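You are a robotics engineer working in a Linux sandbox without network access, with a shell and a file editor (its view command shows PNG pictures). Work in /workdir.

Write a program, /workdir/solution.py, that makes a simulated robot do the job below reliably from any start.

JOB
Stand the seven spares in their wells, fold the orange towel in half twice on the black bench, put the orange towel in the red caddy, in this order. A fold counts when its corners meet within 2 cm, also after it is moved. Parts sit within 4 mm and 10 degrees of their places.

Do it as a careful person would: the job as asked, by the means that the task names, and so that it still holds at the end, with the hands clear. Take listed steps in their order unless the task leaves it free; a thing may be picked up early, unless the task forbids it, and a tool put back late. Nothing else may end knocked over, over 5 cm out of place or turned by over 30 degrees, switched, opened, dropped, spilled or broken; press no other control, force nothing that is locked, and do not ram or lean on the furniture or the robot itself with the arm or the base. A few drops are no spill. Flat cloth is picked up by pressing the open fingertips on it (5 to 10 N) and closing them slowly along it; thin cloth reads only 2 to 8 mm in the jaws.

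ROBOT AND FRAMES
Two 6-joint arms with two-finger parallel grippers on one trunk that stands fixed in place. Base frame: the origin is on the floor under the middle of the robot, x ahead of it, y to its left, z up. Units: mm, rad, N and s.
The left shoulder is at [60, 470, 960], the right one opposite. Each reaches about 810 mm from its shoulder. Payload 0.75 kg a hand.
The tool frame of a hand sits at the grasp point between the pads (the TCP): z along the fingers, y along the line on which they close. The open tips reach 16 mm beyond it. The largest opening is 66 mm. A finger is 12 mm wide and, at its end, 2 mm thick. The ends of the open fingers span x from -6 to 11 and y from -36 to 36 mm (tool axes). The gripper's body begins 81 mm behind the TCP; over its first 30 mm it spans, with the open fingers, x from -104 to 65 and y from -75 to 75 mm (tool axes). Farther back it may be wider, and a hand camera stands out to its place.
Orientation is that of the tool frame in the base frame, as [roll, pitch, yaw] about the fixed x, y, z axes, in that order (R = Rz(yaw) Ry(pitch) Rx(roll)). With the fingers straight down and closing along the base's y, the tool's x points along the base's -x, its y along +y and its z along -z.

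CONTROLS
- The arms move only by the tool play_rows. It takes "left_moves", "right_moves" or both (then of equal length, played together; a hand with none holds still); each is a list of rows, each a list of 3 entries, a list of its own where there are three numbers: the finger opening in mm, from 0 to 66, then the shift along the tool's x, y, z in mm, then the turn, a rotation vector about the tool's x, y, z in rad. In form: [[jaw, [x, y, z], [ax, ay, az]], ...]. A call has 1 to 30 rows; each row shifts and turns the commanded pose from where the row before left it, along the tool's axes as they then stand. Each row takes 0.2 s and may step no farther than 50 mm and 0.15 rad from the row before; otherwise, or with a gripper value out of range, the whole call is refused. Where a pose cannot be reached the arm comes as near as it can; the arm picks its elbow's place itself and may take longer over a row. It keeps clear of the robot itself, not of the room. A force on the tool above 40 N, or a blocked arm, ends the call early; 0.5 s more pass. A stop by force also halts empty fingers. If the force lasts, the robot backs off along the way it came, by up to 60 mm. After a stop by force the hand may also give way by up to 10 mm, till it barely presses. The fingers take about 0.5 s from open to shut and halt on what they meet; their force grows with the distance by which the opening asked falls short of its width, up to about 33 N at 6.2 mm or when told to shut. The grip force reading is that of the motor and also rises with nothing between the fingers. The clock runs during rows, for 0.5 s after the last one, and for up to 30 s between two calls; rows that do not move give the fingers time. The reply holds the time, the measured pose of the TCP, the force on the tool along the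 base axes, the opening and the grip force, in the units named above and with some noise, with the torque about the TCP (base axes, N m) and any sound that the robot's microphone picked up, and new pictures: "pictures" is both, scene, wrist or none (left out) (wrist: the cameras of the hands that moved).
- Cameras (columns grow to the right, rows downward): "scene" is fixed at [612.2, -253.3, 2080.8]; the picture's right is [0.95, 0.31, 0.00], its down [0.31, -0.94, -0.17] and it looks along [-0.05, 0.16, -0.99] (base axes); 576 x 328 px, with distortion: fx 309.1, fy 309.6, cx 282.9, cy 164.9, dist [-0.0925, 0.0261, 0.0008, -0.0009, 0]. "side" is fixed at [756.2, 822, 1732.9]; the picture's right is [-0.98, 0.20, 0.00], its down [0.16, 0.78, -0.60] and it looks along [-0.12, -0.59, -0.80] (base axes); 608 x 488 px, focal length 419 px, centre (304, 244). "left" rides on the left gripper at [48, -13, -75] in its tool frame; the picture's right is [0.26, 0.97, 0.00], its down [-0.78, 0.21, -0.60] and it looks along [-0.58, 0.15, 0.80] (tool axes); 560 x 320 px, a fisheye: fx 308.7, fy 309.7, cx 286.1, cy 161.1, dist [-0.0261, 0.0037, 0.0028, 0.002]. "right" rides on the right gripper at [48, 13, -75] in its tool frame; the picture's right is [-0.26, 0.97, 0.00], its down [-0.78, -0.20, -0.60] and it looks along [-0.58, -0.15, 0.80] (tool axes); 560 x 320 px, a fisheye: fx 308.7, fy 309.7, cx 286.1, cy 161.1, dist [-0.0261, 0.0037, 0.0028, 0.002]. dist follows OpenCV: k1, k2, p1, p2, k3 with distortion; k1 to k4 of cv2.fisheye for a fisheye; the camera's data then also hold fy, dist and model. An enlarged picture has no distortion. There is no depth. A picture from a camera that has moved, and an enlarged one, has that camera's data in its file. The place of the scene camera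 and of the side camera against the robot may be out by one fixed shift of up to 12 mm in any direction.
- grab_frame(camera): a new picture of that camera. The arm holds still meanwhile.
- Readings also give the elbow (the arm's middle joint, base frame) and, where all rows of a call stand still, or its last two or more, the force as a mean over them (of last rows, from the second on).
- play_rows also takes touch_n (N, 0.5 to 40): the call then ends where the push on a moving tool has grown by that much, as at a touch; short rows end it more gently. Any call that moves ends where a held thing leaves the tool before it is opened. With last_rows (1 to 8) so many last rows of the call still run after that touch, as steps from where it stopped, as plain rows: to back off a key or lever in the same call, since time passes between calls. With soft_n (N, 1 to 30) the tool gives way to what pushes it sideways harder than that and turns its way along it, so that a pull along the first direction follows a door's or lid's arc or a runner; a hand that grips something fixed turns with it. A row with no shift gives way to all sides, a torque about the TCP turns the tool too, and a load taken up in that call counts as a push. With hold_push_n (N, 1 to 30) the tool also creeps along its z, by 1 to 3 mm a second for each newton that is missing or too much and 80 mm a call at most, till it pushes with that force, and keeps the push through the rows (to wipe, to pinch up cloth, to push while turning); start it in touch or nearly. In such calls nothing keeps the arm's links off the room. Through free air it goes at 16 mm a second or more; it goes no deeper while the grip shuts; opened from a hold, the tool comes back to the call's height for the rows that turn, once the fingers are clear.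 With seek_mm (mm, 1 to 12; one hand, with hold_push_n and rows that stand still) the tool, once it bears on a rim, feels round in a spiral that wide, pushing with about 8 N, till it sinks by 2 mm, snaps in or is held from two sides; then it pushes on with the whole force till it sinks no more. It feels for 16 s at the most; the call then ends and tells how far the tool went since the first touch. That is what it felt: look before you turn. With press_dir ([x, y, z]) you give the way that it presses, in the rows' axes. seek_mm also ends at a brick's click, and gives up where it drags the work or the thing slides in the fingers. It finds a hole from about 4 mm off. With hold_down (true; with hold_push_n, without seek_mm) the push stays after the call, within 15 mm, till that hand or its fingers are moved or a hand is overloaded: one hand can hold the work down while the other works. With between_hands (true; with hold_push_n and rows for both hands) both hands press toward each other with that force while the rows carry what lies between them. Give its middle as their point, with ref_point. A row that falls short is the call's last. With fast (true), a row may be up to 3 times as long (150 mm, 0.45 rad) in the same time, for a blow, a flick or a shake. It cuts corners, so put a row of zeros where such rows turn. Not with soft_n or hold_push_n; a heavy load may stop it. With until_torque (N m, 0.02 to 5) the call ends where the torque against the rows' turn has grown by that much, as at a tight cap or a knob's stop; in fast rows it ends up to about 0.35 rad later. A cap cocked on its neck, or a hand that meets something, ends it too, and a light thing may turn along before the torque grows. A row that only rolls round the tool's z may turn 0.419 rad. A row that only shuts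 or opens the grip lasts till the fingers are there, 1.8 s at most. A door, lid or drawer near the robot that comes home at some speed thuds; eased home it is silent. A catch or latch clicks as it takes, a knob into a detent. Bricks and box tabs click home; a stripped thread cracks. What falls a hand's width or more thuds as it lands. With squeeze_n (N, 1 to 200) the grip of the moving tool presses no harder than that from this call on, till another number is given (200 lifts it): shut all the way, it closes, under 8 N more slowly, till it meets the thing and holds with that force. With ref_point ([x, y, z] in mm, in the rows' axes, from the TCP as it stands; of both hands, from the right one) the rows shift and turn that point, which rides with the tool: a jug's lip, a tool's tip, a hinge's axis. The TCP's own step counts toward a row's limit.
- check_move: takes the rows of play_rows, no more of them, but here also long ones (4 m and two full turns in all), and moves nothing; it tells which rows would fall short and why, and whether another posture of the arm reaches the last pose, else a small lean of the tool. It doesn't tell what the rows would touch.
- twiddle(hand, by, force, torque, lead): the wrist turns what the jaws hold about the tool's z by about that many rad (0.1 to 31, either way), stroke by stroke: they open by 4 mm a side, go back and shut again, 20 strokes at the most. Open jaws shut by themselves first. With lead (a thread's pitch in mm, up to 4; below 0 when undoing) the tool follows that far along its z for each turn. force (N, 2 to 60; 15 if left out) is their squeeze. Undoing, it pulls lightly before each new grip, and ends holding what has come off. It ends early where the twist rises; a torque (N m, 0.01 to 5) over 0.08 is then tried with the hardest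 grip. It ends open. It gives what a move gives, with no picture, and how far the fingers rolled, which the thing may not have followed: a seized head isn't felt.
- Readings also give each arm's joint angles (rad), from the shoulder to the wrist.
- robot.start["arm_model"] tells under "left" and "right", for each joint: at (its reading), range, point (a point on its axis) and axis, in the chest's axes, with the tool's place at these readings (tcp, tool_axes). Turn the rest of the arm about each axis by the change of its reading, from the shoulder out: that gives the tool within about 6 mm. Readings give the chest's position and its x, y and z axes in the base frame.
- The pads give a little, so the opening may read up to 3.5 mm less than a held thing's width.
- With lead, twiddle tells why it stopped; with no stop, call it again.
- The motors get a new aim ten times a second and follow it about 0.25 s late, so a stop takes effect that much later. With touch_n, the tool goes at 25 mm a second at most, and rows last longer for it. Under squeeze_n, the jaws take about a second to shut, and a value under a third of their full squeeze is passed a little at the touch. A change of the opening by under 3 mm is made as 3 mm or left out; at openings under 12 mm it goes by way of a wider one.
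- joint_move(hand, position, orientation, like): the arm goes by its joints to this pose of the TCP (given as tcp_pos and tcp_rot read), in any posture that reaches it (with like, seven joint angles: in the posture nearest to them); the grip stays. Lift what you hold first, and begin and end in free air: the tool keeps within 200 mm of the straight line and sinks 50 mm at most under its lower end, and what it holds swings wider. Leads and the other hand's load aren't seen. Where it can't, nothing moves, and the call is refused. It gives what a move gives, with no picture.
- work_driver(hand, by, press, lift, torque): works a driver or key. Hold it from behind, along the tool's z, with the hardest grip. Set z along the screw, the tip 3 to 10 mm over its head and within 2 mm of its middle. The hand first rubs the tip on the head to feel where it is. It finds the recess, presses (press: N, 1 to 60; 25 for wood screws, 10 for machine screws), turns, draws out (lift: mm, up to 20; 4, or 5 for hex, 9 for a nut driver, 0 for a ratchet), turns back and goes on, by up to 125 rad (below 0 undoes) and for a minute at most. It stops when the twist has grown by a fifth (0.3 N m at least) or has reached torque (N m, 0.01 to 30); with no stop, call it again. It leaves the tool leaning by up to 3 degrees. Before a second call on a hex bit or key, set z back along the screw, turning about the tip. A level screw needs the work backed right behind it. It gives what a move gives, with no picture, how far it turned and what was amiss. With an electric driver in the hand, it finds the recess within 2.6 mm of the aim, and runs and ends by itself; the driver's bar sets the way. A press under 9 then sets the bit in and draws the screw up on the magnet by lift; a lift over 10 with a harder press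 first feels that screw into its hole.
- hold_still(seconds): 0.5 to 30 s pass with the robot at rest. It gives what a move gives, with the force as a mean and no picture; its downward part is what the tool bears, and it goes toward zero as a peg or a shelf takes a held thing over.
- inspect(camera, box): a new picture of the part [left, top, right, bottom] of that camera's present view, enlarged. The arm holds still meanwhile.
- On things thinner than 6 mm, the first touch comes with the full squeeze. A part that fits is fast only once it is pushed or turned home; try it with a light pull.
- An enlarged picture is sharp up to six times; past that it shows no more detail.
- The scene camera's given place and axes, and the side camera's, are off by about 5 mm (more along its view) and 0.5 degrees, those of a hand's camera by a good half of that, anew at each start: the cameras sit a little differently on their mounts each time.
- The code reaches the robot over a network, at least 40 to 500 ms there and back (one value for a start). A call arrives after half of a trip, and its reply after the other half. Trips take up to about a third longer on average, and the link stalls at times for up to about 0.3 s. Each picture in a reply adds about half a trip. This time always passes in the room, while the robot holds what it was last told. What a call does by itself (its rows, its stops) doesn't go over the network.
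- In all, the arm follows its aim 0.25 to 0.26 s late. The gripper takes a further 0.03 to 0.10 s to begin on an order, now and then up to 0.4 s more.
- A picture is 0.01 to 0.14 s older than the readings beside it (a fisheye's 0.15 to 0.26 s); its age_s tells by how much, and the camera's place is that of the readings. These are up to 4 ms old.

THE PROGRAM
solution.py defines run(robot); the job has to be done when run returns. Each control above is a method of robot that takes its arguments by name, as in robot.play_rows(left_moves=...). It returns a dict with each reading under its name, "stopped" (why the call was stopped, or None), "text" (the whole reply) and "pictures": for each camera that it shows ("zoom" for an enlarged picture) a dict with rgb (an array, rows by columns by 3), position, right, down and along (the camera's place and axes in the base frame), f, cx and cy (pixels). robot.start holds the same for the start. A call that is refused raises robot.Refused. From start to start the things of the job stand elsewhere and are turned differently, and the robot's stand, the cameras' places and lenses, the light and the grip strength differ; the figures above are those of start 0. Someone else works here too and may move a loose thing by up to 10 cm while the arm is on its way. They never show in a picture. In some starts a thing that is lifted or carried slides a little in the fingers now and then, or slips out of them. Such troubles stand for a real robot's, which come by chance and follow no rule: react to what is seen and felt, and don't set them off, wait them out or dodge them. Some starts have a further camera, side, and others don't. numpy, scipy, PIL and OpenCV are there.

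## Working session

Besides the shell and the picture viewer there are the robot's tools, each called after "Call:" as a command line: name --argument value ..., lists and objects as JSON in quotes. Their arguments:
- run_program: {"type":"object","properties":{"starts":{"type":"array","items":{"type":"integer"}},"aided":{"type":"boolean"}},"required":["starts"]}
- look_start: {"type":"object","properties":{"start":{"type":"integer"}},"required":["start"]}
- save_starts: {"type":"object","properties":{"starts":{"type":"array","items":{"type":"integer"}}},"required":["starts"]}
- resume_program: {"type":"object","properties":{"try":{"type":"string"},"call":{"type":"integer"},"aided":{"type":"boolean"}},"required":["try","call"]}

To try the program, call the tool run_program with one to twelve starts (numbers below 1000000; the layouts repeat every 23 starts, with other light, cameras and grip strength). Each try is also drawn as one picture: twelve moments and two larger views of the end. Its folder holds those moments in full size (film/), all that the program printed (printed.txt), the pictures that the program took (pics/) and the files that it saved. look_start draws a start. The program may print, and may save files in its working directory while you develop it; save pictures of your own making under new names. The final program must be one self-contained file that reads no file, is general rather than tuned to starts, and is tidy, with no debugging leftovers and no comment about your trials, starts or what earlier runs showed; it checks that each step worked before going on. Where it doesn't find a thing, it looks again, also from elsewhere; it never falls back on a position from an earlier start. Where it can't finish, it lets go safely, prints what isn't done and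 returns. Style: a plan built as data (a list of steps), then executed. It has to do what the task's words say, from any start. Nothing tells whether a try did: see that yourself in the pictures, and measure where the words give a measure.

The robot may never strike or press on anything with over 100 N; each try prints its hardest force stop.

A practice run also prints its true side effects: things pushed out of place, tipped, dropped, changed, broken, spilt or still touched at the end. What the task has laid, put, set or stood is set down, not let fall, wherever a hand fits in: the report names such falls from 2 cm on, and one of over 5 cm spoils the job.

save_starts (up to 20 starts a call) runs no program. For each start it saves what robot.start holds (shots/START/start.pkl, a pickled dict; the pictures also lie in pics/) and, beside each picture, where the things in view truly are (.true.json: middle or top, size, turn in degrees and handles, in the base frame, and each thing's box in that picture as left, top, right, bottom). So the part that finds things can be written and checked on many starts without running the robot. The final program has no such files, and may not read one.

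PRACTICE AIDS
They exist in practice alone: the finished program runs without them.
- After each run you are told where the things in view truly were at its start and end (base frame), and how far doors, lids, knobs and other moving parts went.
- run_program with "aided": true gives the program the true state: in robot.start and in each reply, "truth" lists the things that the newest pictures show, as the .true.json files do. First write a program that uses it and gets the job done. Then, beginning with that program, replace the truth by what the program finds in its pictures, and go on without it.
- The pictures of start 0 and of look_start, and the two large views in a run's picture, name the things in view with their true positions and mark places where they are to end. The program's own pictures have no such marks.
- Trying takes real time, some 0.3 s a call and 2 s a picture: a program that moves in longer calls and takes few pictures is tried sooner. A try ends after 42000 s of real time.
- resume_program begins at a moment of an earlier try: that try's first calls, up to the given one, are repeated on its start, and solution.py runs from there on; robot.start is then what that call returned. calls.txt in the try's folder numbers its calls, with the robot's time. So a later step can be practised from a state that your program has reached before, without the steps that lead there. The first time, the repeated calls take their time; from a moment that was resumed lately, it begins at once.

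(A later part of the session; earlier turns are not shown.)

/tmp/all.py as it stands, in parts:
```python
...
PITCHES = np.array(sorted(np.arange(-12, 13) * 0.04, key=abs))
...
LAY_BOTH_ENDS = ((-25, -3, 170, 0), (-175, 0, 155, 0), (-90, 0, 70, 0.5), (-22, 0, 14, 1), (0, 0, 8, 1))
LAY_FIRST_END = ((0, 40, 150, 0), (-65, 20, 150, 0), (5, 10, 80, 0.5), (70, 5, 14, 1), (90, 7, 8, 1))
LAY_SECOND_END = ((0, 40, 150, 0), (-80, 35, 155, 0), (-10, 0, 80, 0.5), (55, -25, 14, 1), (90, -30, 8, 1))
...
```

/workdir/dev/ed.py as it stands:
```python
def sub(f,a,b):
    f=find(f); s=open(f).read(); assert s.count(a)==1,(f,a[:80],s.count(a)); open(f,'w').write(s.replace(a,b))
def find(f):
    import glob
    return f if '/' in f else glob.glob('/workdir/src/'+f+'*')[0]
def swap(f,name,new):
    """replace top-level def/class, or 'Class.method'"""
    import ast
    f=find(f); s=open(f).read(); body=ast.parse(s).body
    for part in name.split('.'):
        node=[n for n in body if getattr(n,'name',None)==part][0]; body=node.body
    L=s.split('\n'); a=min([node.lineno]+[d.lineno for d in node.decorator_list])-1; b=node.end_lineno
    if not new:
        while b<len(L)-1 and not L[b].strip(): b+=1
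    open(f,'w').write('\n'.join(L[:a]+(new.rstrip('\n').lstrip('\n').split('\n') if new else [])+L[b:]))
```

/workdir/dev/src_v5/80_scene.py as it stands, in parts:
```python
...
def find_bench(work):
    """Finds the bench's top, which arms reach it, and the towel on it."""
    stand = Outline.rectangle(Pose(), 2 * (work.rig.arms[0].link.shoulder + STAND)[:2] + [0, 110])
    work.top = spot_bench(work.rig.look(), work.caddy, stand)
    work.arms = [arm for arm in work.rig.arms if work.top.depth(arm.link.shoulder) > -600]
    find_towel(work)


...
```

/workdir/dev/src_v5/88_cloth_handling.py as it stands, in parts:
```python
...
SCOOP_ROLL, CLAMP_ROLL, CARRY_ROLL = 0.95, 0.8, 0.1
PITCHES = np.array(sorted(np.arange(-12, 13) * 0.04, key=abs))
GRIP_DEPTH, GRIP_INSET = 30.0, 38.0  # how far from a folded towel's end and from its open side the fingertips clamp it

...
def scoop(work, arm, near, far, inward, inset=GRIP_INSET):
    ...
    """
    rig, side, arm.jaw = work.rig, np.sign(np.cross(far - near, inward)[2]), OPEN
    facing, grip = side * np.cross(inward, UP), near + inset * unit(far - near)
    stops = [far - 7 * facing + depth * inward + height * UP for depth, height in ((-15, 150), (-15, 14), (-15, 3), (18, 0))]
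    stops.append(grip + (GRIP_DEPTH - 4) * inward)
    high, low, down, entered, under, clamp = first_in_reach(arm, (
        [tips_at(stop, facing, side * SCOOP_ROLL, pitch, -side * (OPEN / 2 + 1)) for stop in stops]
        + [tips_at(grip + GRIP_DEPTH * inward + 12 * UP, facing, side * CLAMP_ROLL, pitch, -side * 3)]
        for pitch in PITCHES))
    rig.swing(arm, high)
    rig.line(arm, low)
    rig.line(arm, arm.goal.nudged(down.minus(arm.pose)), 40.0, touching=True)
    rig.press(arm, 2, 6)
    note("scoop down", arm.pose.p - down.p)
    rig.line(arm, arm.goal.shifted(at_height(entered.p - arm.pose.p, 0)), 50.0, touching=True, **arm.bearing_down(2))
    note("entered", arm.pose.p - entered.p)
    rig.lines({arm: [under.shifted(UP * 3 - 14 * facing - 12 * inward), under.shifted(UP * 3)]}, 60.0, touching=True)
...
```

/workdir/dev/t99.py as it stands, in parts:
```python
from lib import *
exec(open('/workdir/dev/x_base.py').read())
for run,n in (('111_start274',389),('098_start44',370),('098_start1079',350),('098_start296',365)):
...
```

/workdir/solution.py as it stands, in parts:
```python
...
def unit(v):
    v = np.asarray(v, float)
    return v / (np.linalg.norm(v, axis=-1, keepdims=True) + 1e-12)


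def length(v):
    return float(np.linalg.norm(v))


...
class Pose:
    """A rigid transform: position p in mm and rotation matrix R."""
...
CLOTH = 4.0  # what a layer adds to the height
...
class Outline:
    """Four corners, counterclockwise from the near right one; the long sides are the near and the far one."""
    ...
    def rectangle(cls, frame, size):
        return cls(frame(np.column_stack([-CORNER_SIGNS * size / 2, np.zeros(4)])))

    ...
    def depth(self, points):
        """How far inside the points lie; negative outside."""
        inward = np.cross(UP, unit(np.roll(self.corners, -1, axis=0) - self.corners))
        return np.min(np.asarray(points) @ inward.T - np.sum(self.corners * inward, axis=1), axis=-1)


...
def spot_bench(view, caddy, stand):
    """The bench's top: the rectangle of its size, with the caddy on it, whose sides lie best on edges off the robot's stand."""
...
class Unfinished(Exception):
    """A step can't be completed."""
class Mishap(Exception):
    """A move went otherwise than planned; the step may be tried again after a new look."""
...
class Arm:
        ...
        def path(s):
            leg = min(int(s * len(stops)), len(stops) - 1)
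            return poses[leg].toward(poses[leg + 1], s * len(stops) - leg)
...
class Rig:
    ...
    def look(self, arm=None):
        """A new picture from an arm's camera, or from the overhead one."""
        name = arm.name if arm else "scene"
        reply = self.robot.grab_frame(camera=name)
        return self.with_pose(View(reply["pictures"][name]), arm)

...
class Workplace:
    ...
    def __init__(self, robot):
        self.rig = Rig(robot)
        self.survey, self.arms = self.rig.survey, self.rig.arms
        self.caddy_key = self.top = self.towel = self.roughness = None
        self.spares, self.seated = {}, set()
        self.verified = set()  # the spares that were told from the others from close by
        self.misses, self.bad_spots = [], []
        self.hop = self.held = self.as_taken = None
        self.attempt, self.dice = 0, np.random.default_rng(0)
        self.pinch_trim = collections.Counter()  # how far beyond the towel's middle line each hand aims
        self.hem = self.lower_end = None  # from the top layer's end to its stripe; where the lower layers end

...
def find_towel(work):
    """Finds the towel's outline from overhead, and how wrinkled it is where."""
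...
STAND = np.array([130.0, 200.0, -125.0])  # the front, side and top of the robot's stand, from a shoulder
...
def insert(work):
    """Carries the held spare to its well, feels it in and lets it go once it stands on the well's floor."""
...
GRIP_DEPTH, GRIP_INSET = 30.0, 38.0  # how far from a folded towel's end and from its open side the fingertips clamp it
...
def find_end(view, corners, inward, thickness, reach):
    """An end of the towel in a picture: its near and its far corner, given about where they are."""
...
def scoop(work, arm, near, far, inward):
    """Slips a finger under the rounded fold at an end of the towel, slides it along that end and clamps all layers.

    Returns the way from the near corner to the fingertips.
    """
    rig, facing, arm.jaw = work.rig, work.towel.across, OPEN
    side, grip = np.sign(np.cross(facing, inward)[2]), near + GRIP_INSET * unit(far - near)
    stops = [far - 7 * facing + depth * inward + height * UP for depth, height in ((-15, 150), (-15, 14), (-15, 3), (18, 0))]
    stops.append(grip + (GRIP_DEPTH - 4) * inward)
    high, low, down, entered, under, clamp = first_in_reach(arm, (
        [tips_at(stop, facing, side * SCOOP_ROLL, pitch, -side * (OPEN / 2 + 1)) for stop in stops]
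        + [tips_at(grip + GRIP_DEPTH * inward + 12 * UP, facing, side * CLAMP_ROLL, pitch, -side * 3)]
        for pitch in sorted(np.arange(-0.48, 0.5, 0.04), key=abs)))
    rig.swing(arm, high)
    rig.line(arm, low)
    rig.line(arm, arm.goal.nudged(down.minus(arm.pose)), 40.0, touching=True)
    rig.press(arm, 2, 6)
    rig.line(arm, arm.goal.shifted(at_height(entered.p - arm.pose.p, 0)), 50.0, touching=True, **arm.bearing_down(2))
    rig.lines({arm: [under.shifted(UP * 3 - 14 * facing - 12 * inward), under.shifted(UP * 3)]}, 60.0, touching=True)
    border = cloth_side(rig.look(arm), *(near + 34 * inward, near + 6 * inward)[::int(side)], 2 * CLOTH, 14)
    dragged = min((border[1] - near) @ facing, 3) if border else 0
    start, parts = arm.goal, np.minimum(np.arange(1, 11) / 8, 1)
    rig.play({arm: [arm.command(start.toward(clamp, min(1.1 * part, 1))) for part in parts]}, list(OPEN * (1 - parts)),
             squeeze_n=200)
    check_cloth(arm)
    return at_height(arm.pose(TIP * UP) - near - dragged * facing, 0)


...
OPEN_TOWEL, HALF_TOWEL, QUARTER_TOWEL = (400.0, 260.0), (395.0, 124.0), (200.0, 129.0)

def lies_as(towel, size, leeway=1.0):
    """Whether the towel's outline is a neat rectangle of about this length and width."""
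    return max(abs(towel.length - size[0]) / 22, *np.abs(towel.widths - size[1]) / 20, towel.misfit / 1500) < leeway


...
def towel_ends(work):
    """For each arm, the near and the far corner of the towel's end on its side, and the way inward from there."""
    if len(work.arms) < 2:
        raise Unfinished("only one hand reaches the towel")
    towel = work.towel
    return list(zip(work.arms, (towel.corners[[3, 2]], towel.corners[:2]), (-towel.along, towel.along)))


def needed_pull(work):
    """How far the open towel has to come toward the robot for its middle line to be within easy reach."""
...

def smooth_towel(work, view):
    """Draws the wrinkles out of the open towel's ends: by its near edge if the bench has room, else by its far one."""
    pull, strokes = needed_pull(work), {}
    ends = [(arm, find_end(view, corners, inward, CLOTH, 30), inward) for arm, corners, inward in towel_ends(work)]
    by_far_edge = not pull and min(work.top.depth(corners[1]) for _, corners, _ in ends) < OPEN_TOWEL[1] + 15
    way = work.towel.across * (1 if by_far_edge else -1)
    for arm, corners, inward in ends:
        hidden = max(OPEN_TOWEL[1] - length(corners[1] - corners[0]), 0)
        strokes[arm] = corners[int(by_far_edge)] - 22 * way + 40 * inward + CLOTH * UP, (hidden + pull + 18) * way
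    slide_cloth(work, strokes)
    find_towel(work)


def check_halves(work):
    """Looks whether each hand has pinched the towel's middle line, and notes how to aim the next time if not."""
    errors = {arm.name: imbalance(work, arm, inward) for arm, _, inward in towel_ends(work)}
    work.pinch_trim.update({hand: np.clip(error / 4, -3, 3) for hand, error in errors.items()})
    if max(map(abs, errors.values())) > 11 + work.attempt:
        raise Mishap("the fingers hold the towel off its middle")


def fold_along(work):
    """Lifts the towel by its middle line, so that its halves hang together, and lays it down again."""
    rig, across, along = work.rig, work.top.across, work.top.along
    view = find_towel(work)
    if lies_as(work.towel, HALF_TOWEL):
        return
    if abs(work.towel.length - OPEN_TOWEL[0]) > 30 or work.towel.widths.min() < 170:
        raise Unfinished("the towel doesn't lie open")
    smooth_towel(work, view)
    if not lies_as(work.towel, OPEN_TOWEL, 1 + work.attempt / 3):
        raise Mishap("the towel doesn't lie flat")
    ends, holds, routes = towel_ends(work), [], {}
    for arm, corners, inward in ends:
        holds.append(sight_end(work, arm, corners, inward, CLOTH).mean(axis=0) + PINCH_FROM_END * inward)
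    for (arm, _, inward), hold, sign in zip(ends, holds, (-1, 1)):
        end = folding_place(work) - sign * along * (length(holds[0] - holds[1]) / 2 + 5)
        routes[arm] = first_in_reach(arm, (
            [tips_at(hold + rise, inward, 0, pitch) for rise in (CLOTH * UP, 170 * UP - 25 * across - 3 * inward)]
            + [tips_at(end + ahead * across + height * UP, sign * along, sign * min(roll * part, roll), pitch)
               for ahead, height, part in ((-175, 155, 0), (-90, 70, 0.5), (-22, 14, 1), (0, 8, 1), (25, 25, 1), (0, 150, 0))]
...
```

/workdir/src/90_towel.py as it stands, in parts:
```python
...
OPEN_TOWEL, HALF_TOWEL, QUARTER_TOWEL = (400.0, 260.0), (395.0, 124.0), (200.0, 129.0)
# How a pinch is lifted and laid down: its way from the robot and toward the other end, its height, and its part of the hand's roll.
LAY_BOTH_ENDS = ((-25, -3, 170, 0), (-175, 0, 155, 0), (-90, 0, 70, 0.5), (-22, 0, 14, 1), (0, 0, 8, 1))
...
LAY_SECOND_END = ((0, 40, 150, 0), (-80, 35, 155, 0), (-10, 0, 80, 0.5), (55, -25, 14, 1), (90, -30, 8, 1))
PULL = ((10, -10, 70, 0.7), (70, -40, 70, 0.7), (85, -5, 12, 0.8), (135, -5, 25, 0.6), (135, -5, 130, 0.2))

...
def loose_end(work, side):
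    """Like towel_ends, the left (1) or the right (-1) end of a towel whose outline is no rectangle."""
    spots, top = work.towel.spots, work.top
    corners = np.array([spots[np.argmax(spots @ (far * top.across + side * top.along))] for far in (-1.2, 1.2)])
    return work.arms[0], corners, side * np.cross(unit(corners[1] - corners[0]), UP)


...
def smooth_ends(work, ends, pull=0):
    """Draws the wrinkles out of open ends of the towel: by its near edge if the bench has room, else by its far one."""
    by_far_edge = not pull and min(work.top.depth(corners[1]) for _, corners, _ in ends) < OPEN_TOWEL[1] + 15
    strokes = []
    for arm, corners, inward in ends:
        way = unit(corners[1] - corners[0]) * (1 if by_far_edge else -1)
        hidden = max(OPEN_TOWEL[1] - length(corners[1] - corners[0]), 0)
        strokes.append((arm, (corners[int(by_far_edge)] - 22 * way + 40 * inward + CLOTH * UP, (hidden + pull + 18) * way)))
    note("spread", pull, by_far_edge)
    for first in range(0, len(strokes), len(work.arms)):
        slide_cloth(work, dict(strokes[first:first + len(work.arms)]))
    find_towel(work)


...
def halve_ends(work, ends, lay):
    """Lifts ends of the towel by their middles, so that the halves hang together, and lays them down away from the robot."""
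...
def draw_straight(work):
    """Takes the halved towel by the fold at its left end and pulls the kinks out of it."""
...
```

View /workdir/view/a.png

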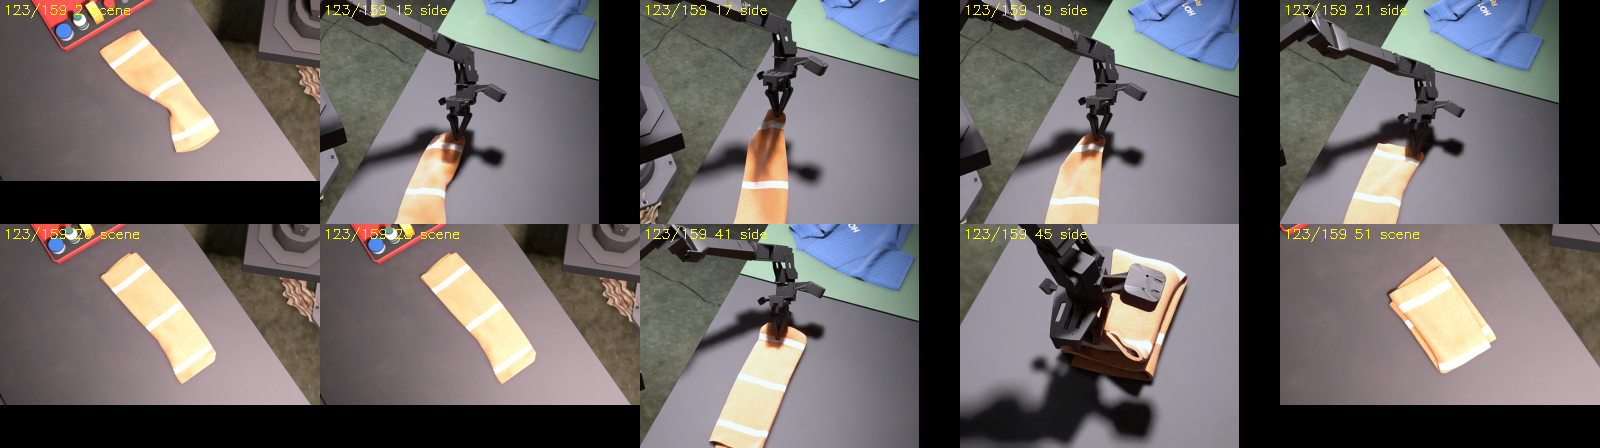

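```bash
cd /workdir && cp dev/src_v5/*.py src/ && cat > /tmp/e.py <<'EOF'
import sys; sys.path.insert(0,'/workdir/dev')
from ed import *
sub('90',"# How a pinch is lifted and laid down: its way from the robot and toward the other end, its height, and its part of the hand's roll.",
 "# The stops of a pinched end: its way from the robot and toward the other end, its height, and its part of the hand's roll.")
sub('90','PULL = ((10,',"# The stops of an end that is drawn straight: its way outward and from the robot, its height, and the hand's roll.\nPULL = ((10,")
sub('80','''    stand = Outline.rectangle(Pose(), 2 * (work.rig.arms[0].link.shoulder + STAND)[:2] + [0, 110])
    work.top = spot_bench(work.rig.look(), work.caddy, stand)''','''    work.top = spot_bench(work.rig.look(), work.caddy, work.stand)''')
sub('80','''        self.caddy_key = self.top''','''        self.stand = Outline.rectangle(Pose(), 2 * (self.arms[0].link.shoulder + STAND)[:2] + [0, 110])
        self.caddy_key = self.top''')
swap('90','fold_along','''
def smooth_towel(work, view):
    """Makes the open towel lie flat and within reach."""
    if abs(work.towel.length - OPEN_TOWEL[0]) > 30 or work.towel.widths.min() < 170:
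        raise Unfinished("the towel doesn't lie open")
    if work.one_handed and work.stand.depth(work.towel.spots).max() > 10:
        raise Unfinished("the robot's stand leaves no room to fold the towel")
    ends = [(arm, find_end(view, corners, inward, CLOTH, 30), inward) for arm, corners, inward in towel_ends(work)]
    smooth_ends(work, ends, needed_pull(work))
    if not lies_as(work.towel, OPEN_TOWEL, 1 + work.attempt / 3):
        raise Mishap("the towel doesn't lie flat")


def halve_end_by_end(work, view):
    """Halves the towel with one hand, or goes on with that from where a mishap left it."""
    if work.halved_ends == 0:
        smooth_towel(work, view)
        halve_ends(work, towel_ends(work)[:1], LAY_FIRST_END)
        work.halved_ends = 1
    elif work.halved_ends == 1:
        smooth_ends(work, [loose_end(work, -1)])
    if work.halved_ends == 1:
        halve_ends(work, [loose_end(work, -1)], LAY_SECOND_END)
        work.halved_ends = 2
    draw_straight(work)


def fold_along(work):
    """Smooths the towel and halves it: both ends at once, or one after the other where only one hand reaches it."""
    view = find_towel(work)
    if lies_as(work.towel, HALF_TOWEL):
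        return
    if work.one_handed:
        halve_end_by_end(work, view)
    else:
        smooth_towel(work, view)
        halve_ends(work, towel_ends(work), LAY_BOTH_ENDS)
    if not lies_as(work.towel, HALF_TOWEL):
        raise Mishap("the towel's long edges don't meet")
''')
EOF
python3 /tmp/e.py; cat dev/final.py; python3 dev/final.py && python3 dev/lint.py solution.py full; wc -l solution.py; diff dev/final_v3.py solution.py | grep -c '^[<>]'; sed -n '/^def fold_across/,/^def in_caddy/p' solution.py; sed -n '/^def smooth_towel/,/^def check_halves/p' dev/final_v3.py
```

```text
import ast,glob,re,sys
s=''.join(open(f).read() for f in sorted(glob.glob('/workdir/src/*.py')))
L=s.split('\n'); drop=set()
def dbg(v):
    if isinstance(v,ast.IfExp): v=v.body
    return isinstance(v,ast.Call) and getattr(v.func,'id','') in('note','tag','show','peek')
for n in ast.walk(ast.parse(s)):
    if isinstance(n,ast.Expr) and dbg(n.value): drop|=set(range(n.lineno-1,n.end_lineno))
    if isinstance(n,ast.If) and not n.orelse and all(isinstance(b,ast.Expr) and dbg(b.value) for b in n.body): drop|=set(range(n.lineno-1,n.end_lineno))
out='\n'.join(l for i,l in enumerate(L) if i not in drop).rstrip()+'\n'
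assert not re.search(r'\b(note|tag|show|peek)\(',out)
open('/workdir/solution.py','w').write(out); print(len(out.split('\n')),'lines')
2742 lines
unused local flanks eye
long lines []
2741 solution.py
197
def fold_across(work):
    """Takes the halved towel by its left end, draws it straight and lays that end on the other."""
    rig, arm, view = work.rig, work.arms[0], find_towel(work)
    towel, along, across = work.towel, work.towel.along, work.towel.across
    if lies_as(towel, QUARTER_TOWEL):
        return
    if not lies_as(towel, HALF_TOWEL):
        raise Unfinished("the towel doesn't lie in half")
    work.hem = np.ptp(border_and_stripe(view, towel.corners[3], -along, across, 2 * CLOTH))
    near, far = sight_end(work, arm, towel.corners[[3, 2]], -along, 2 * CLOTH)
    grip, pitch = scoop(work, arm, near, far, -along, GRIP_INSET + 10 * work.one_handed)
    depth, inset = np.array([-along, across]) @ grip + ([-8, 7] if work.one_handed else [0, 2])
    room = np.max((caddy_corners(work.caddy) - towel.corners[0]) @ along) + 210
    drag = along * max(room, 0 if work.one_handed else 20 - towel.corners[0, 1], 30)
    rig.line(arm, rolled(arm, near + grip + drag + 22 * across + 20 * UP, across, -0.7, pitch), 90.0)
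    corners = towel.corners[:2] + drag
    near, far = find_end(rig.zoom(np.vstack([corners, corners + 90 * along]), margin=50), corners, along, 2 * CLOTH, 40)
    work.lower_end, end = near, near + inset * across
    route = first_in_reach(arm, (
        [tips_at(end + back * along + height * UP, across, roll, pitch + more) for back, height, roll in (
            (290, 100, -0.3), (200, 175, 0.1), (110, 105, 0.25), (depth + 20, 42, lean), (depth + 3, 20, 0),
            (-25, 36, 0), (0, 140, 0))]
        for more in PITCHES + 0.04 * work.one_handed for lean in (0.6, 0.5, 0.4, 0.3, 0.2)))
    rig.lines({arm: route[:3]})
    rig.lines({arm: route[3:5]}, 60.0, touching=True)
    rig.grip([arm], 36.0)
    rig.line(arm, route[5], 40.0)
    rig.line(arm, route[6])
    find_towel(work)
    if not lies_as(work.towel, QUARTER_TOWEL):
        raise Mishap("the towel's ends don't meet")


def in_caddy(work):
def smooth_towel(work, view):
    """Draws the wrinkles out of the open towel's ends: by its near edge if the bench has room, else by its far one."""
    pull, strokes = needed_pull(work), {}
    ends = [(arm, find_end(view, corners, inward, CLOTH, 30), inward) for arm, corners, inward in towel_ends(work)]
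    by_far_edge = not pull and min(work.top.depth(corners[1]) for _, corners, _ in ends) < OPEN_TOWEL[1] + 15
    way = work.towel.across * (1 if by_far_edge else -1)
    for arm, corners, inward in ends:
        hidden = max(OPEN_TOWEL[1] - length(corners[1] - corners[0]), 0)
        strokes[arm] = corners[int(by_far_edge)] - 22 * way + 40 * inward + CLOTH * UP, (hidden + pull + 18) * way
    slide_cloth(work, strokes)
    find_towel(work)


def check_halves(work):
```

```bash
cd /workdir && cat > /tmp/e.py <<'EOF'
import sys; sys.path.insert(0,'/workdir/dev')
from ed import *
sub('90','''    grip, pitch = scoop(work, arm, near, far, -along, GRIP_INSET + 10 * work.one_handed)
    depth, inset = np.array([-along, across]) @ grip + ([-8, 7] if work.one_handed else [0, 2])
''','''    inset, more_pitch, beyond, aside = SECOND_FOLD[len(work.arms)]
    grip, pitch = scoop(work, arm, near, far, -along, inset)
    depth, inset, pitch = -grip @ along - beyond, grip @ across + aside, max(pitch, 0)
''')
sub('90','for more in PITCHES + 0.04 * work.one_handed for','for more in np.arange(more_pitch, 0.6, 0.04) for')
sub('90','''

def lies_as''','''# By the number of hands at work: the clamp's inset, the pitch that holds the fold up, and the aim beyond and aside of the end.
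SECOND_FOLD = {2: (GRIP_INSET, 0.0, 0, 2), 1: (48.0, 0.04, 8, 7)}


def lies_as''')
sub('88','PITCHES = np.array(sorted(np.arange(-12, 13) * 0.04, key=abs))\n','')
sub('88','for pitch in PITCHES))','for pitch in sorted(np.arange(-0.48, 0.5, 0.04), key=abs)))')
sub('90','''        way = unit(corners[1] - corners[0]) * (1 if by_far_edge else -1)
        hidden = max(OPEN_TOWEL[1] - length(corners[1] - corners[0]), 0)
''','''        span = corners[1] - corners[0]
        way, hidden = unit(span - span @ inward * inward) * (1 if by_far_edge else -1), max(OPEN_TOWEL[1] - length(span), 0)
''')
EOF
python3 /tmp/e.py; python3 dev/final.py && python3 dev/lint.py solution.py full; sed -n '/^OPEN_TOWEL/,/^def lies_as/p' solution.py; cp solution.py dev/final_v4.py; rm -rf dev/src_v5; cp -r src dev/src_v5; cat dev/fin.py | head -30
```

```text
2744 lines
unused local flanks eye
long lines []
OPEN_TOWEL, HALF_TOWEL, QUARTER_TOWEL = (400.0, 260.0), (395.0, 124.0), (200.0, 129.0)
# The stops of a pinched end: its way from the robot and toward the other end, its height, and its part of the hand's roll.
LAY_BOTH_ENDS = ((-25, -3, 170, 0), (-175, 0, 155, 0), (-90, 0, 70, 0.5), (-22, 0, 14, 1), (0, 0, 8, 1))
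LAY_FIRST_END = ((0, 40, 150, 0), (-65, 20, 150, 0), (5, 10, 80, 0.5), (70, 5, 14, 1), (90, 7, 8, 1))
LAY_SECOND_END = ((0, 40, 150, 0), (-80, 35, 155, 0), (-10, 0, 80, 0.5), (55, -25, 14, 1), (90, -30, 8, 1))
# The stops of an end that is drawn straight: its way outward and from the robot, its height, and the hand's roll.
PULL = ((10, -10, 70, 0.7), (70, -40, 70, 0.7), (85, -5, 12, 0.8), (135, -5, 25, 0.6), (135, -5, 130, 0.2))
# By the number of hands at work: the clamp's inset, the pitch that holds the fold up, and the aim beyond and aside of the end.
SECOND_FOLD = {2: (GRIP_INSET, 0.0, 0, 2), 1: (48.0, 0.04, 8, 7)}


def lies_as(towel, size, leeway=1.0):
"""fin.py run [step] : plan views of the towel at the end"""
from lib import *
ims=[];lab=[]
for s in starts(int(sys.argv[1])):
    L=load(sys.argv[1],s); O=[o for n,nm,k,o in numbered(L) if o.get('what')=='towel']
    o=O[-1]; v=lview(o); c=np.array(o['corners']); m=c.mean(0)+UP*16; t=otruth(o).get('orange towel')
    T=truths(L); p=Plan(Pose(m,tcaddy(T).R),(125,90),0.65); im=np.ascontiguousarray(p.of(v,v.rgb.astype(np.float32)).astype(np.uint8)[...,::-1])
    for q,col in zip(t['own_corners'],((255,0,0),(0,0,0),(0,255,0),(255,0,255))):
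        ray=np.array(q)+(o['bench'] or 0)*0-v.pose.p
    ims.append(im); lab.append(str(s))
mont(ims,4,'/workdir/view/a.png',labels=lab)
```

Call:
run_program --starts '[300,301,302,303,304,305,306,307,308,309,310,311]' --aided false

```text
start 300: the program ran to its end; ended at 1200 s after 638 calls; force stops 0; side effects: none; picture: runs/124_start300/film.png
truly, at the start (base frame, mm): grease pot middle [610.0, 338.0, 768.0], turned 177.0 degrees; small descaler bottle middle [305.0, 315.0, 786.0], turned -118.0 degrees; yellow thermostat carton middle [424.0, 337.0, 779.0], turned -13.0 degrees; drain valve middle [415.0, 518.0, 772.0], turned 112.0 degrees; anode rod middle [431.0, 416.0, 792.0], turned -47.0 degrees; sealant stick middle [583.0, 497.0, 780.0], turned -133.0 degrees; blue lamp carton middle [466.0, 515.0, 771.0], turned 95.0 degrees; orange towel middle [422.0, 80.0, 748.0], its own corners [[326.0, -136.0, 747.0], [576.0, -98.0, 749.0], [514.0, 295.0, 747.0], [272.0, 259.0, 747.0]], 97% lying open; black bench top [631.0, 43.0, 744.0], turned -85.0 degrees; red caddy top [530.0, -363.0, 748.0], turned -85.0 degrees
truly, at the end (base frame, mm): grease pot middle [657.0, -206.0, 772.0], turned 107.0 degrees; small descaler bottle middle [604.0, -209.0, 790.0], turned -174.0 degrees; yellow thermostat carton middle [557.0, -212.0, 783.0], turned -85.0 degrees; drain valve middle [510.0, -217.0, 776.0], turned 17.0 degrees; anode rod middle [465.0, -221.0, 796.0], turned -104.0 degrees; sealant stick middle [422.0, -224.0, 784.0], turned 158.0 degrees; blue lamp carton middle [378.0, -227.0, 775.0], turned 5.0 degrees; orange towel middle [525.0, -357.0, 760.0], its own corners [[419.0, -317.0, 755.0], [422.0, -326.0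, 751.0], [429.0, -311.0, 767.0], [414.0, -315.0, 762.0]], 27% lying open; black bench top [631.0, 43.0, 744.0], turned -85.0 degrees; red caddy top [531.0, -363.0, 748.0], turned -85.0 degrees
While trying to fold the towel in half along its length: the towel doesn't lie flat
While trying to fold the towel in half along its length: the towel doesn't lie flat
The job is done.

start 301: the program ran to its end; ended at 1297 s after 732 calls; force stops 0; side effects: none; picture: runs/124_start301/film.png
truly, at the start (base frame, mm): grease pot middle [649.0, 457.0, 764.0], turned 80.0 degrees; small descaler bottle middle [382.0, 475.0, 782.0], turned -34.0 degrees; yellow thermostat carton middle [567.0, 262.0, 775.0], turned 150.0 degrees; drain valve middle [553.0, 511.0, 768.0], turned 113.0 degrees; anode rod middle [487.0, 321.0, 788.0], turned -52.0 degrees; sealant stick middle [404.0, 341.0, 776.0], turned 81.0 degrees; blue lamp carton middle [269.0, 275.0, 767.0], turned -91.0 degrees; orange towel middle [452.0, 12.0, 745.0], its own corners [[325.0, -189.0, 743.0], [578.0, -186.0, 745.0], [573.0, 212.0, 743.0], [329.0, 210.0, 743.0]], 98% lying open; black bench top [579.0, -23.0, 740.0], turned -91.0 degrees; red caddy top [434.0, -415.0, 744.0], turned -91.0 degrees; red caddy middle [435.0, -379.0, 755.0], turned -91.0 degrees
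truly, at the end (base frame, mm): grease pot middle [577.0, -271.0, 768.0], turned -13.0 degrees; small descaler bottle middle [522.0, -270.0, 786.0], turned -103.0 degrees; yellow thermostat carton middle [476.0, -269.0, 779.0], turned 89.0 degrees; drain valve middle [429.0, -267.0, 772.0], turned -91.0 degrees; anode rod middle [384.0, -266.0, 792.0], turned -124.0 degrees; sealant stick middle [341.0, -265.0, 780.0], turned 6.0 degrees; blue lamp carton middle [296.0, -264.0, 771.0], turned -91.0 degrees; orange towel middle [431.0, -415.0, 756.0], its own corners [[332.0, -367.0, 753.0], [331.0, -370.0, 747.0], [338.0, -360.0, 764.0], [330.0, -366.0, 760.0]], 27% lying open; black bench top [579.0, -23.0, 740.0], turned -91.0 degrees; red caddy top [434.0, -415.0, 744.0], turned -91.0 degrees; red caddy middle [435.0, -379.0, 755.0], turned -91.0 degrees
While trying to stand the drain valve in its well: the right hand lost its hold
The job is done.

start 302: the program ran to its end; ended at 1208 s after 643 calls; force stops 0; side effects: none; picture: runs/124_start302/film.png
truly, at the start (base frame, mm): grease pot middle [379.0, 482.0, 772.0], turned -90.0 degrees; small descaler bottle middle [553.0, 282.0, 790.0], turned -37.0 degrees; yellow thermostat carton middle [680.0, 249.0, 783.0], turned -58.0 degrees; drain valve middle [676.0, 334.0, 776.0], turned 17.0 degrees; anode rod middle [475.0, 347.0, 797.0], turned -121.0 degrees; sealant stick middle [421.0, 428.0, 784.0], turned -96.0 degrees; blue lamp carton middle [394.0, 297.0, 776.0], turned 23.0 degrees; orange towel middle [459.0, 49.0, 753.0], its own corners [[358.0, -165.0, 751.0], [608.0, -132.0, 754.0], [555.0, 262.0, 751.0], [313.0, 231.0, 751.0]], 97% lying open; black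 bench top [593.0, -2.0, 748.0], turned -92.0 degrees; red caddy top [445.0, -394.0, 752.0], turned -92.0 degrees; red caddy middle [446.0, -358.0, 763.0], turned -92.0 degrees
truly, at the end (base frame, mm): grease pot middle [589.0, -251.0, 776.0], turned 166.0 degrees; small descaler bottle middle [534.0, -249.0, 794.0], turned -100.0 degrees; yellow thermostat carton middle [489.0, -247.0, 787.0], turned -92.0 degrees; drain valve middle [442.0, -246.0, 780.0], turned -61.0 degrees; anode rod middle [397.0, -244.0, 801.0], turned 162.0 degrees; sealant stick middle [354.0, -243.0, 788.0], turned 171.0 degrees; blue lamp carton middle [308.0, -243.0, 780.0], turned -1.0 degrees; orange towel middle [443.0, -388.0, 764.0], its own corners [[345.0, -335.0, 761.0], [347.0, -336.0, 755.0], [352.0, -336.0, 773.0], [342.0, -331.0, 768.0]], 27% lying open; black bench top [593.0, -2.0, 748.0], turned -92.0 degrees; red caddy top [445.0, -394.0, 752.0], turned -92.0 degrees
While trying to stand the grease pot in its well: the grease pot isn't where it was seen
The job is done.

start 303: the program ran to its end; ended at 1229 s after 637 calls; force stops 0; side effects: none; picture: runs/124_start303/film.png
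truly, at the start (base frame, mm): grease pot middle [420.0, 323.0, 769.0], turned 46.0 degrees; small descaler bottle middle [289.0, 490.0, 787.0], turned 40.0 degrees; yellow thermostat carton middle [391.0, 439.0, 780.0], turned 123.0 degrees; drain valve middle [294.0, 571.0, 773.0], turned 87.0 degrees; anode rod middle [275.0, 391.0, 793.0], turned -94.0 degrees; sealant stick middle [702.0, 420.0, 781.0], turned -34.0 degrees; blue lamp carton middle [571.0, 434.0, 772.0], turned 19.0 degrees; orange towel middle [449.0, 48.0, 750.0], its own corners [[339.0, -162.0, 748.0], [591.0, -139.0, 750.0], [554.0, 257.0, 748.0], [311.0, 236.0, 748.0]], 97% lying open; black bench top [588.0, 26.0, 745.0], turned -89.0 degrees; red caddy top [460.0, -372.0, 749.0], turned -89.0 degrees; red caddy middle [459.0, -336.0, 760.0], turned -89.0 degrees
truly, at the end (base frame, mm): grease pot middle [596.0, -222.0, 773.0], turned -24.0 degrees; small descaler bottle middle [544.0, -223.0, 791.0], turned -85.0 degrees; yellow thermostat carton middle [496.0, -223.0, 784.0], turned -89.0 degrees; drain valve middle [449.0, -224.0, 777.0], turned -15.0 degrees; anode rod middle [404.0, -225.0, 797.0], turned -93.0 degrees; sealant stick middle [361.0, -227.0, 785.0], turned -133.0 degrees; blue lamp carton middle [317.0, -226.0, 776.0], turned -88.0 degrees; orange towel middle [455.0, -368.0, 761.0], its own corners [[353.0, -323.0, 757.0], [356.0, -321.0, 752.0], [357.0, -321.0, 770.0], [350.0, -323.0, 764.0]], 26% lying open; black bench top [588.0, 26.0, 745.0], turned -89.0 degrees; red caddy top [460.0, -372.0, 749.0], turned -89.0 degrees
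While trying to stand the grease pot in its well: the left hand lost its hold
The job is done.

start 304: the program ran to its end; ended at 912 s after 634 calls; force stops 0; side effects: none; picture: runs/124_start304/film.png
truly, at the start (base frame, mm): grease pot middle [325.0, 302.0, 774.0], turned -62.0 degrees; small descaler bottle middle [519.0, 427.0, 792.0], turned -102.0 degrees; yellow thermostat carton middle [279.0, 387.0, 785.0], turned 71.0 degrees; drain valve middle [569.0, 349.0, 778.0], turned -110.0 degrees; anode rod middle [440.0, 438.0, 798.0], turned -76.0 degrees; sealant stick middle [526.0, 491.0, 786.0], turned 84.0 degrees; blue lamp carton middle [648.0, 123.0, 777.0], turned -68.0 degrees; orange towel middle [436.0, 16.0, 754.0], its own corners [[312.0, -186.0, 753.0], [564.0, -180.0, 755.0], [554.0, 217.0, 753.0], [310.0, 213.0, 753.0]], 97% lying open; black bench top [534.0, -29.0, 750.0], turned -94.0 degrees; red caddy top [372.0, -415.0, 754.0], turned -94.0 degrees; red caddy middle [375.0, -379.0, 765.0], turned -94.0 degrees
truly, at the end (base frame, mm): grease pot middle [522.0, -278.0, 778.0], turned -141.0 degrees; small descaler bottle middle [467.0, -274.0, 796.0], turned 133.0 degrees; yellow thermostat carton middle [419.0, -270.0, 789.0], turned -94.0 degrees; drain valve middle [374.0, -269.0, 782.0], turned -155.0 degrees; anode rod middle [329.0, -265.0, 802.0], turned -172.0 degrees; sealant stick middle [286.0, -261.0, 790.0], turned 4.0 degrees; blue lamp carton middle [241.0, -259.0, 781.0], turned -93.0 degrees; orange towel middle [367.0, -418.0, 765.0], its own corners [[276.0, -357.0, 762.0], [277.0, -358.0, 756.0], [278.0, -360.0, 774.0], [267.0, -354.0, 769.0]], 28% lying open; black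 bench top [534.0, -29.0, 750.0], turned -94.0 degrees; red caddy top [372.0, -415.0, 754.0], turned -94.0 degrees; red caddy middle [375.0, -379.0, 765.0], turned -94.0 degrees
The job is done.

start 305: the program ran to its end; ended at 1123 s after 610 calls; force stops 0; side effects: none; picture: runs/124_start305/film.png
truly, at the start (base frame, mm): grease pot middle [499.0, 285.0, 763.0], turned 77.0 degrees; small descaler bottle middle [423.0, 320.0, 781.0], turned -180.0 degrees; yellow thermostat carton middle [712.0, 207.0, 774.0], turned -84.0 degrees; drain valve middle [442.0, 455.0, 767.0], turned -147.0 degrees; anode rod middle [312.0, 341.0, 787.0], turned -107.0 degrees; sealant stick middle [575.0, 544.0, 775.0], turned 19.0 degrees; blue lamp carton middle [388.0, 443.0, 766.0], turned 57.0 degrees; orange towel middle [418.0, 7.0, 743.0], its own corners [[288.0, -191.0, 742.0], [541.0, -193.0, 744.0], [543.0, 205.0, 742.0], [299.0, 208.0, 742.0]], 97% lying open; black bench top [586.0, -19.0, 739.0], turned -94.0 degrees; red caddy top [425.0, -405.0, 743.0], turned -94.0 degrees; red caddy middle [428.0, -369.0, 754.0], turned -94.0 degrees
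truly, at the end (base frame, mm): grease pot middle [574.0, -267.0, 767.0], turned -50.0 degrees; small descaler bottle middle [521.0, -264.0, 785.0], turned 117.0 degrees; yellow thermostat carton middle [474.0, -260.0, 778.0], turned -94.0 degrees; drain valve middle [427.0, -257.0, 771.0], turned 102.0 degrees; anode rod middle [383.0, -255.0, 791.0], turned -155.0 degrees; sealant stick middle [339.0, -252.0, 779.0], turned -31.0 degrees; blue lamp carton middle [294.0, -249.0, 770.0], turned -3.0 degrees; orange towel middle [424.0, -402.0, 755.0], its own corners [[327.0, -351.0, 751.0], [329.0, -351.0, 746.0], [331.0, -349.0, 764.0], [323.0, -344.0, 758.0]], 27% lying open; black bench top [586.0, -19.0, 739.0], turned -94.0 degrees; red caddy top [425.0, -405.0, 743.0], turned -94.0 degrees; red caddy middle [428.0, -369.0, 754.0], turned -94.0 degrees
The job is done.

start 306: the program ran to its end; ended at 967 s after 642 calls; force stops 0; side effects: none; picture: runs/124_start306/film.png
truly, at the start (base frame, mm): grease pot middle [494.0, 273.0, 758.0], turned 18.0 degrees; small descaler bottle middle [541.0, 395.0, 776.0], turned 7.0 degrees; yellow thermostat carton middle [699.0, 273.0, 769.0], turned -148.0 degrees; drain valve middle [695.0, 349.0, 762.0], turned -19.0 degrees; anode rod middle [481.0, 446.0, 783.0], turned -53.0 degrees; sealant stick middle [428.0, 488.0, 770.0], turned 149.0 degrees; blue lamp carton middle [669.0, 400.0, 762.0], turned 153.0 degrees; orange towel middle [549.0, 14.0, 739.0], its own corners [[431.0, -191.0, 737.0], [683.0, -178.0, 739.0], [662.0, 219.0, 737.0], [418.0, 207.0, 737.0]], 97% lying open; black bench top [674.0, -9.0, 734.0], turned -92.0 degrees; red caddy top [528.0, -400.0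, 738.0], turned -92.0 degrees
truly, at the end (base frame, mm): grease pot middle [672.0, -257.0, 762.0], turned -13.0 degrees; small descaler bottle middle [619.0, -256.0, 780.0], turned -84.0 degrees; yellow thermostat carton middle [571.0, -254.0, 773.0], turned -92.0 degrees; drain valve middle [522.0, -253.0, 766.0], turned -93.0 degrees; anode rod middle [479.0, -252.0, 787.0], turned -142.0 degrees; sealant stick middle [436.0, -250.0, 774.0], turned 55.0 degrees; blue lamp carton middle [391.0, -248.0, 766.0], turned 88.0 degrees; orange towel middle [516.0, -397.0, 750.0], its own corners [[412.0, -351.0, 747.0], [411.0, -352.0, 741.0], [420.0, -351.0, 759.0], [410.0, -354.0, 754.0]], 26% lying open; black bench top [674.0, -9.0, 734.0], turned -92.0 degrees; red caddy top [528.0, -400.0, 738.0], turned -92.0 degrees
The job is done.

start 307: the program ran to its end; ended at 1289 s after 651 calls; force stops 0; side effects: none; picture: runs/124_start307/film.png
truly, at the start (base frame, mm): grease pot middle [456.0, 415.0, 756.0], turned 16.0 degrees; small descaler bottle middle [613.0, 549.0, 774.0], turned -63.0 degrees; yellow thermostat carton middle [549.0, 533.0, 767.0], turned -169.0 degrees; drain valve middle [350.0, 371.0, 760.0], turned -157.0 degrees; anode rod middle [294.0, 417.0, 780.0], turned -49.0 degrees; sealant stick middle [642.0, 442.0, 768.0], turned -66.0 degrees; blue lamp carton middle [357.0, 454.0, 759.0], turned -64.0 degrees; orange towel middle [477.0, 72.0, 736.0], its own corners [[362.0, -135.0, 735.0], [614.0, -118.0, 737.0], [587.0, 279.0, 735.0], [343.0, 263.0, 735.0]], 97% lying open; black bench top [620.0, 61.0, 732.0], turned -84.0 degrees; red caddy top [527.0, -347.0, 736.0], turned -84.0 degrees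; red caddy middle [523.0, -311.0, 747.0], turned -84.0 degrees
truly, at the end (base frame, mm): grease pot middle [649.0, -187.0, 760.0], turned -33.0 degrees; small descaler bottle middle [596.0, -191.0, 778.0], turned -149.0 degrees; yellow thermostat carton middle [549.0, -197.0, 771.0], turned 96.0 degrees; drain valve middle [503.0, -202.0, 764.0], turned 49.0 degrees; anode rod middle [459.0, -206.0, 784.0], turned -56.0 degrees; sealant stick middle [416.0, -211.0, 772.0], turned -130.0 degrees; blue lamp carton middle [371.0, -215.0, 763.0], turned -173.0 degrees; orange towel middle [523.0, -349.0, 747.0], its own corners [[417.0, -312.0, 744.0], [422.0, -312.0, 738.0], [423.0, -307.0, 756.0], [411.0, -312.0, 751.0]], 27% lying open; black bench top [620.0, 61.0, 732.0], turned -84.0 degrees; red caddy top [527.0, -347.0, 736.0], turned -84.0 degrees
The job is done.

start 308: the program ran to its end; ended at 967 s after 608 calls; force stops 0; side effects: none; picture: runs/124_start308/film.png
truly, at the start (base frame, mm): grease pot middle [572.0, 455.0, 755.0], turned 140.0 degrees; small descaler bottle middle [338.0, 381.0, 773.0], turned -164.0 degrees; yellow thermostat carton middle [496.0, 413.0, 766.0], turned 14.0 degrees; drain valve middle [469.0, 335.0, 760.0], turned 32.0 degrees; anode rod middle [370.0, 469.0, 780.0], turned -96.0 degrees; sealant stick middle [396.0, 541.0, 767.0], turned -119.0 degrees; blue lamp carton middle [563.0, 542.0, 759.0], turned 84.0 degrees; orange towel middle [490.0, 70.0, 736.0], its own corners [[378.0, -138.0, 734.0], [630.0, -118.0, 737.0], [597.0, 279.0, 734.0], [353.0, 259.0, 734.0]], 98% lying open; black bench top [612.0, 44.0, 732.0], turned -88.0 degrees; red caddy top [489.0, -356.0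, 735.0], turned -88.0 degrees; red caddy middle [488.0, -320.0, 746.0], turned -88.0 degrees
truly, at the end (base frame, mm): grease pot middle [624.0, -203.0, 759.0], turned 125.0 degrees; small descaler bottle middle [571.0, -206.0, 777.0], turned 144.0 degrees; yellow thermostat carton middle [522.0, -208.0, 770.0], turned -88.0 degrees; drain valve middle [475.0, -209.0, 763.0], turned 17.0 degrees; anode rod middle [432.0, -209.0, 784.0], turned -163.0 degrees; sealant stick middle [389.0, -211.0, 771.0], turned 120.0 degrees; blue lamp carton middle [345.0, -212.0, 763.0], turned 2.0 degrees; orange towel middle [482.0, -351.0, 747.0], its own corners [[379.0, -306.0, 744.0], [379.0, -306.0, 738.0], [390.0, -305.0, 756.0], [374.0, -307.0, 751.0]], 27% lying open; black bench top [612.0, 44.0, 732.0], turned -88.0 degrees; red caddy top [490.0, -356.0, 735.0], turned -88.0 degrees
The job is done.

start 309: the program ran to its end; ended at 1061 s after 641 calls; force stops 0; side effects: none; picture: runs/124_start309/film.png
truly, at the start (base frame, mm): grease pot middle [331.0, 346.0, 767.0], turned 78.0 degrees; small descaler bottle middle [394.0, 554.0, 785.0], turned -109.0 degrees; yellow thermostat carton middle [540.0, 447.0, 778.0], turned -114.0 degrees; drain valve middle [315.0, 418.0, 771.0], turned -159.0 degrees; anode rod middle [503.0, 359.0, 791.0], turned -93.0 degrees; sealant stick middle [426.0, 327.0, 779.0], turned 92.0 degrees; blue lamp carton middle [445.0, 471.0, 770.0], turned 170.0 degrees; orange towel middle [454.0, 78.0, 747.0], its own corners [[359.0, -140.0, 746.0], [609.0, -99.0, 748.0], [543.0, 294.0, 746.0], [302.0, 255.0, 746.0]], 97% lying open; black bench top [628.0, 54.0, 743.0], turned -84.0 degrees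; red caddy top [535.0, -354.0, 747.0], turned -84.0 degrees; red caddy middle [531.0, -318.0, 758.0], turned -84.0 degrees
truly, at the end (base frame, mm): grease pot middle [658.0, -192.0, 771.0], turned 40.0 degrees; small descaler bottle middle [605.0, -199.0, 789.0], turned 164.0 degrees; yellow thermostat carton middle [558.0, -204.0, 782.0], turned 96.0 degrees; drain valve middle [511.0, -208.0, 775.0], turned 94.0 degrees; anode rod middle [467.0, -214.0, 795.0], turned -145.0 degrees; sealant stick middle [424.0, -218.0, 783.0], turned 34.0 degrees; blue lamp carton middle [380.0, -221.0, 774.0], turned 96.0 degrees; orange towel middle [533.0, -352.0, 759.0], its own corners [[429.0, -319.0, 755.0], [426.0, -323.0, 750.0], [433.0, -314.0, 768.0], [422.0, -320.0, 767.0]], 26% lying open; black bench top [628.0, 54.0, 743.0], turned -84.0 degrees; red caddy top [535.0, -354.0, 747.0], turned -84.0 degrees
While trying to fold the towel in half along its length: the fingers hold the towel off its middle
While trying to fold the towel in half along its length: the towel is out of the right arm's reach
The job is done.

start 310: the program ran to its end; ended at 1177 s after 608 calls; force stops 0; side effects: none; picture: runs/124_start310/film.png
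truly, at the start (base frame, mm): grease pot middle [566.0, 523.0, 762.0], turned 147.0 degrees; small descaler bottle middle [474.0, 415.0, 780.0], turned -117.0 degrees; yellow thermostat carton middle [655.0, 282.0, 773.0], turned -20.0 degrees; drain valve middle [536.0, 438.0, 766.0], turned -95.0 degrees; anode rod middle [433.0, 334.0, 787.0], turned -82.0 degrees; sealant stick middle [549.0, 342.0, 774.0], turned 52.0 degrees; blue lamp carton middle [484.0, 287.0, 766.0], turned 25.0 degrees; orange towel middle [526.0, 26.0, 743.0], its own corners [[421.0, -187.0, 741.0], [672.0, -158.0, 743.0], [625.0, 237.0, 741.0], [383.0, 210.0, 741.0]], 97% lying open; black bench top [651.0, 5.0, 738.0], turned -88.0 degrees; red caddy top [527.0, -395.0, 742.0], turned -88.0 degrees; red caddy middle [526.0, -359.0, 753.0], turned -88.0 degrees
truly, at the end (base frame, mm): grease pot middle [663.0, -243.0, 766.0], turned 61.0 degrees; small descaler bottle middle [609.0, -245.0, 784.0], turned 169.0 degrees; yellow thermostat carton middle [561.0, -248.0, 777.0], turned -88.0 degrees; drain valve middle [515.0, -248.0, 770.0], turned -179.0 degrees; anode rod middle [470.0, -248.0, 791.0], turned -159.0 degrees; sealant stick middle [426.0, -250.0, 778.0], turned -27.0 degrees; blue lamp carton middle [383.0, -251.0, 770.0], turned 3.0 degrees; orange towel middle [527.0, -388.0, 754.0], its own corners [[427.0, -343.0, 751.0], [426.0, -344.0, 745.0], [433.0, -344.0, 764.0], [418.0, -347.0, 760.0]], 27% lying open; black bench top [651.0, 5.0, 738.0], turned -88.0 degrees; red caddy top [527.0, -395.0, 742.0], turned -88.0 degrees
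The job is done.

start 311: the program ran to its end; ended at 930 s after 603 calls; force stops 0; side effects: none; picture: runs/124_start311/film.png
truly, at the start (base frame, mm): grease pot middle [695.0, 418.0, 767.0], turned -14.0 degrees; small descaler bottle middle [304.0, 258.0, 785.0], turned -155.0 degrees; yellow thermostat carton middle [543.0, 450.0, 778.0], turned -68.0 degrees; drain valve middle [341.0, 362.0, 771.0], turned 165.0 degrees; anode rod middle [501.0, 248.0, 791.0], turned -63.0 degrees; sealant stick middle [453.0, 283.0, 779.0], turned -33.0 degrees; blue lamp carton middle [443.0, 368.0, 770.0], turned -78.0 degrees; orange towel middle [395.0, -3.0, 747.0], its own corners [[258.0, -196.0, 746.0], [511.0, -207.0, 748.0], [526.0, 191.0, 746.0], [282.0, 201.0, 746.0]], 97% lying open; black bench top [569.0, -67.0, 743.0], turned -96.0 degrees; red caddy top [391.0, -446.0, 747.0], turned -96.0 degrees; red caddy middle [395.0, -410.0, 758.0], turned -96.0 degrees
truly, at the end (base frame, mm): grease pot middle [546.0, -315.0, 771.0], turned -109.0 degrees; small descaler bottle middle [493.0, -310.0, 789.0], turned 156.0 degrees; yellow thermostat carton middle [444.0, -305.0, 782.0], turned 84.0 degrees; drain valve middle [398.0, -300.0, 775.0], turned 83.0 degrees; anode rod middle [354.0, -295.0, 795.0], turned -130.0 degrees; sealant stick middle [312.0, -290.0, 783.0], turned -101.0 degrees; blue lamp carton middle [267.0, -285.0, 774.0], turned 175.0 degrees; orange towel middle [385.0, -447.0, 758.0], its own corners [[293.0, -385.0, 755.0], [292.0, -386.0, 749.0], [299.0, -384.0, 767.0], [288.0, -382.0, 763.0]], 27% lying open; black bench top [569.0, -67.0, 743.0], turned -96.0 degrees; red caddy top [391.0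, -446.0, 747.0], turned -96.0 degrees; red caddy middle [395.0, -410.0, 758.0], turned -96.0 degrees
The job is done.
```

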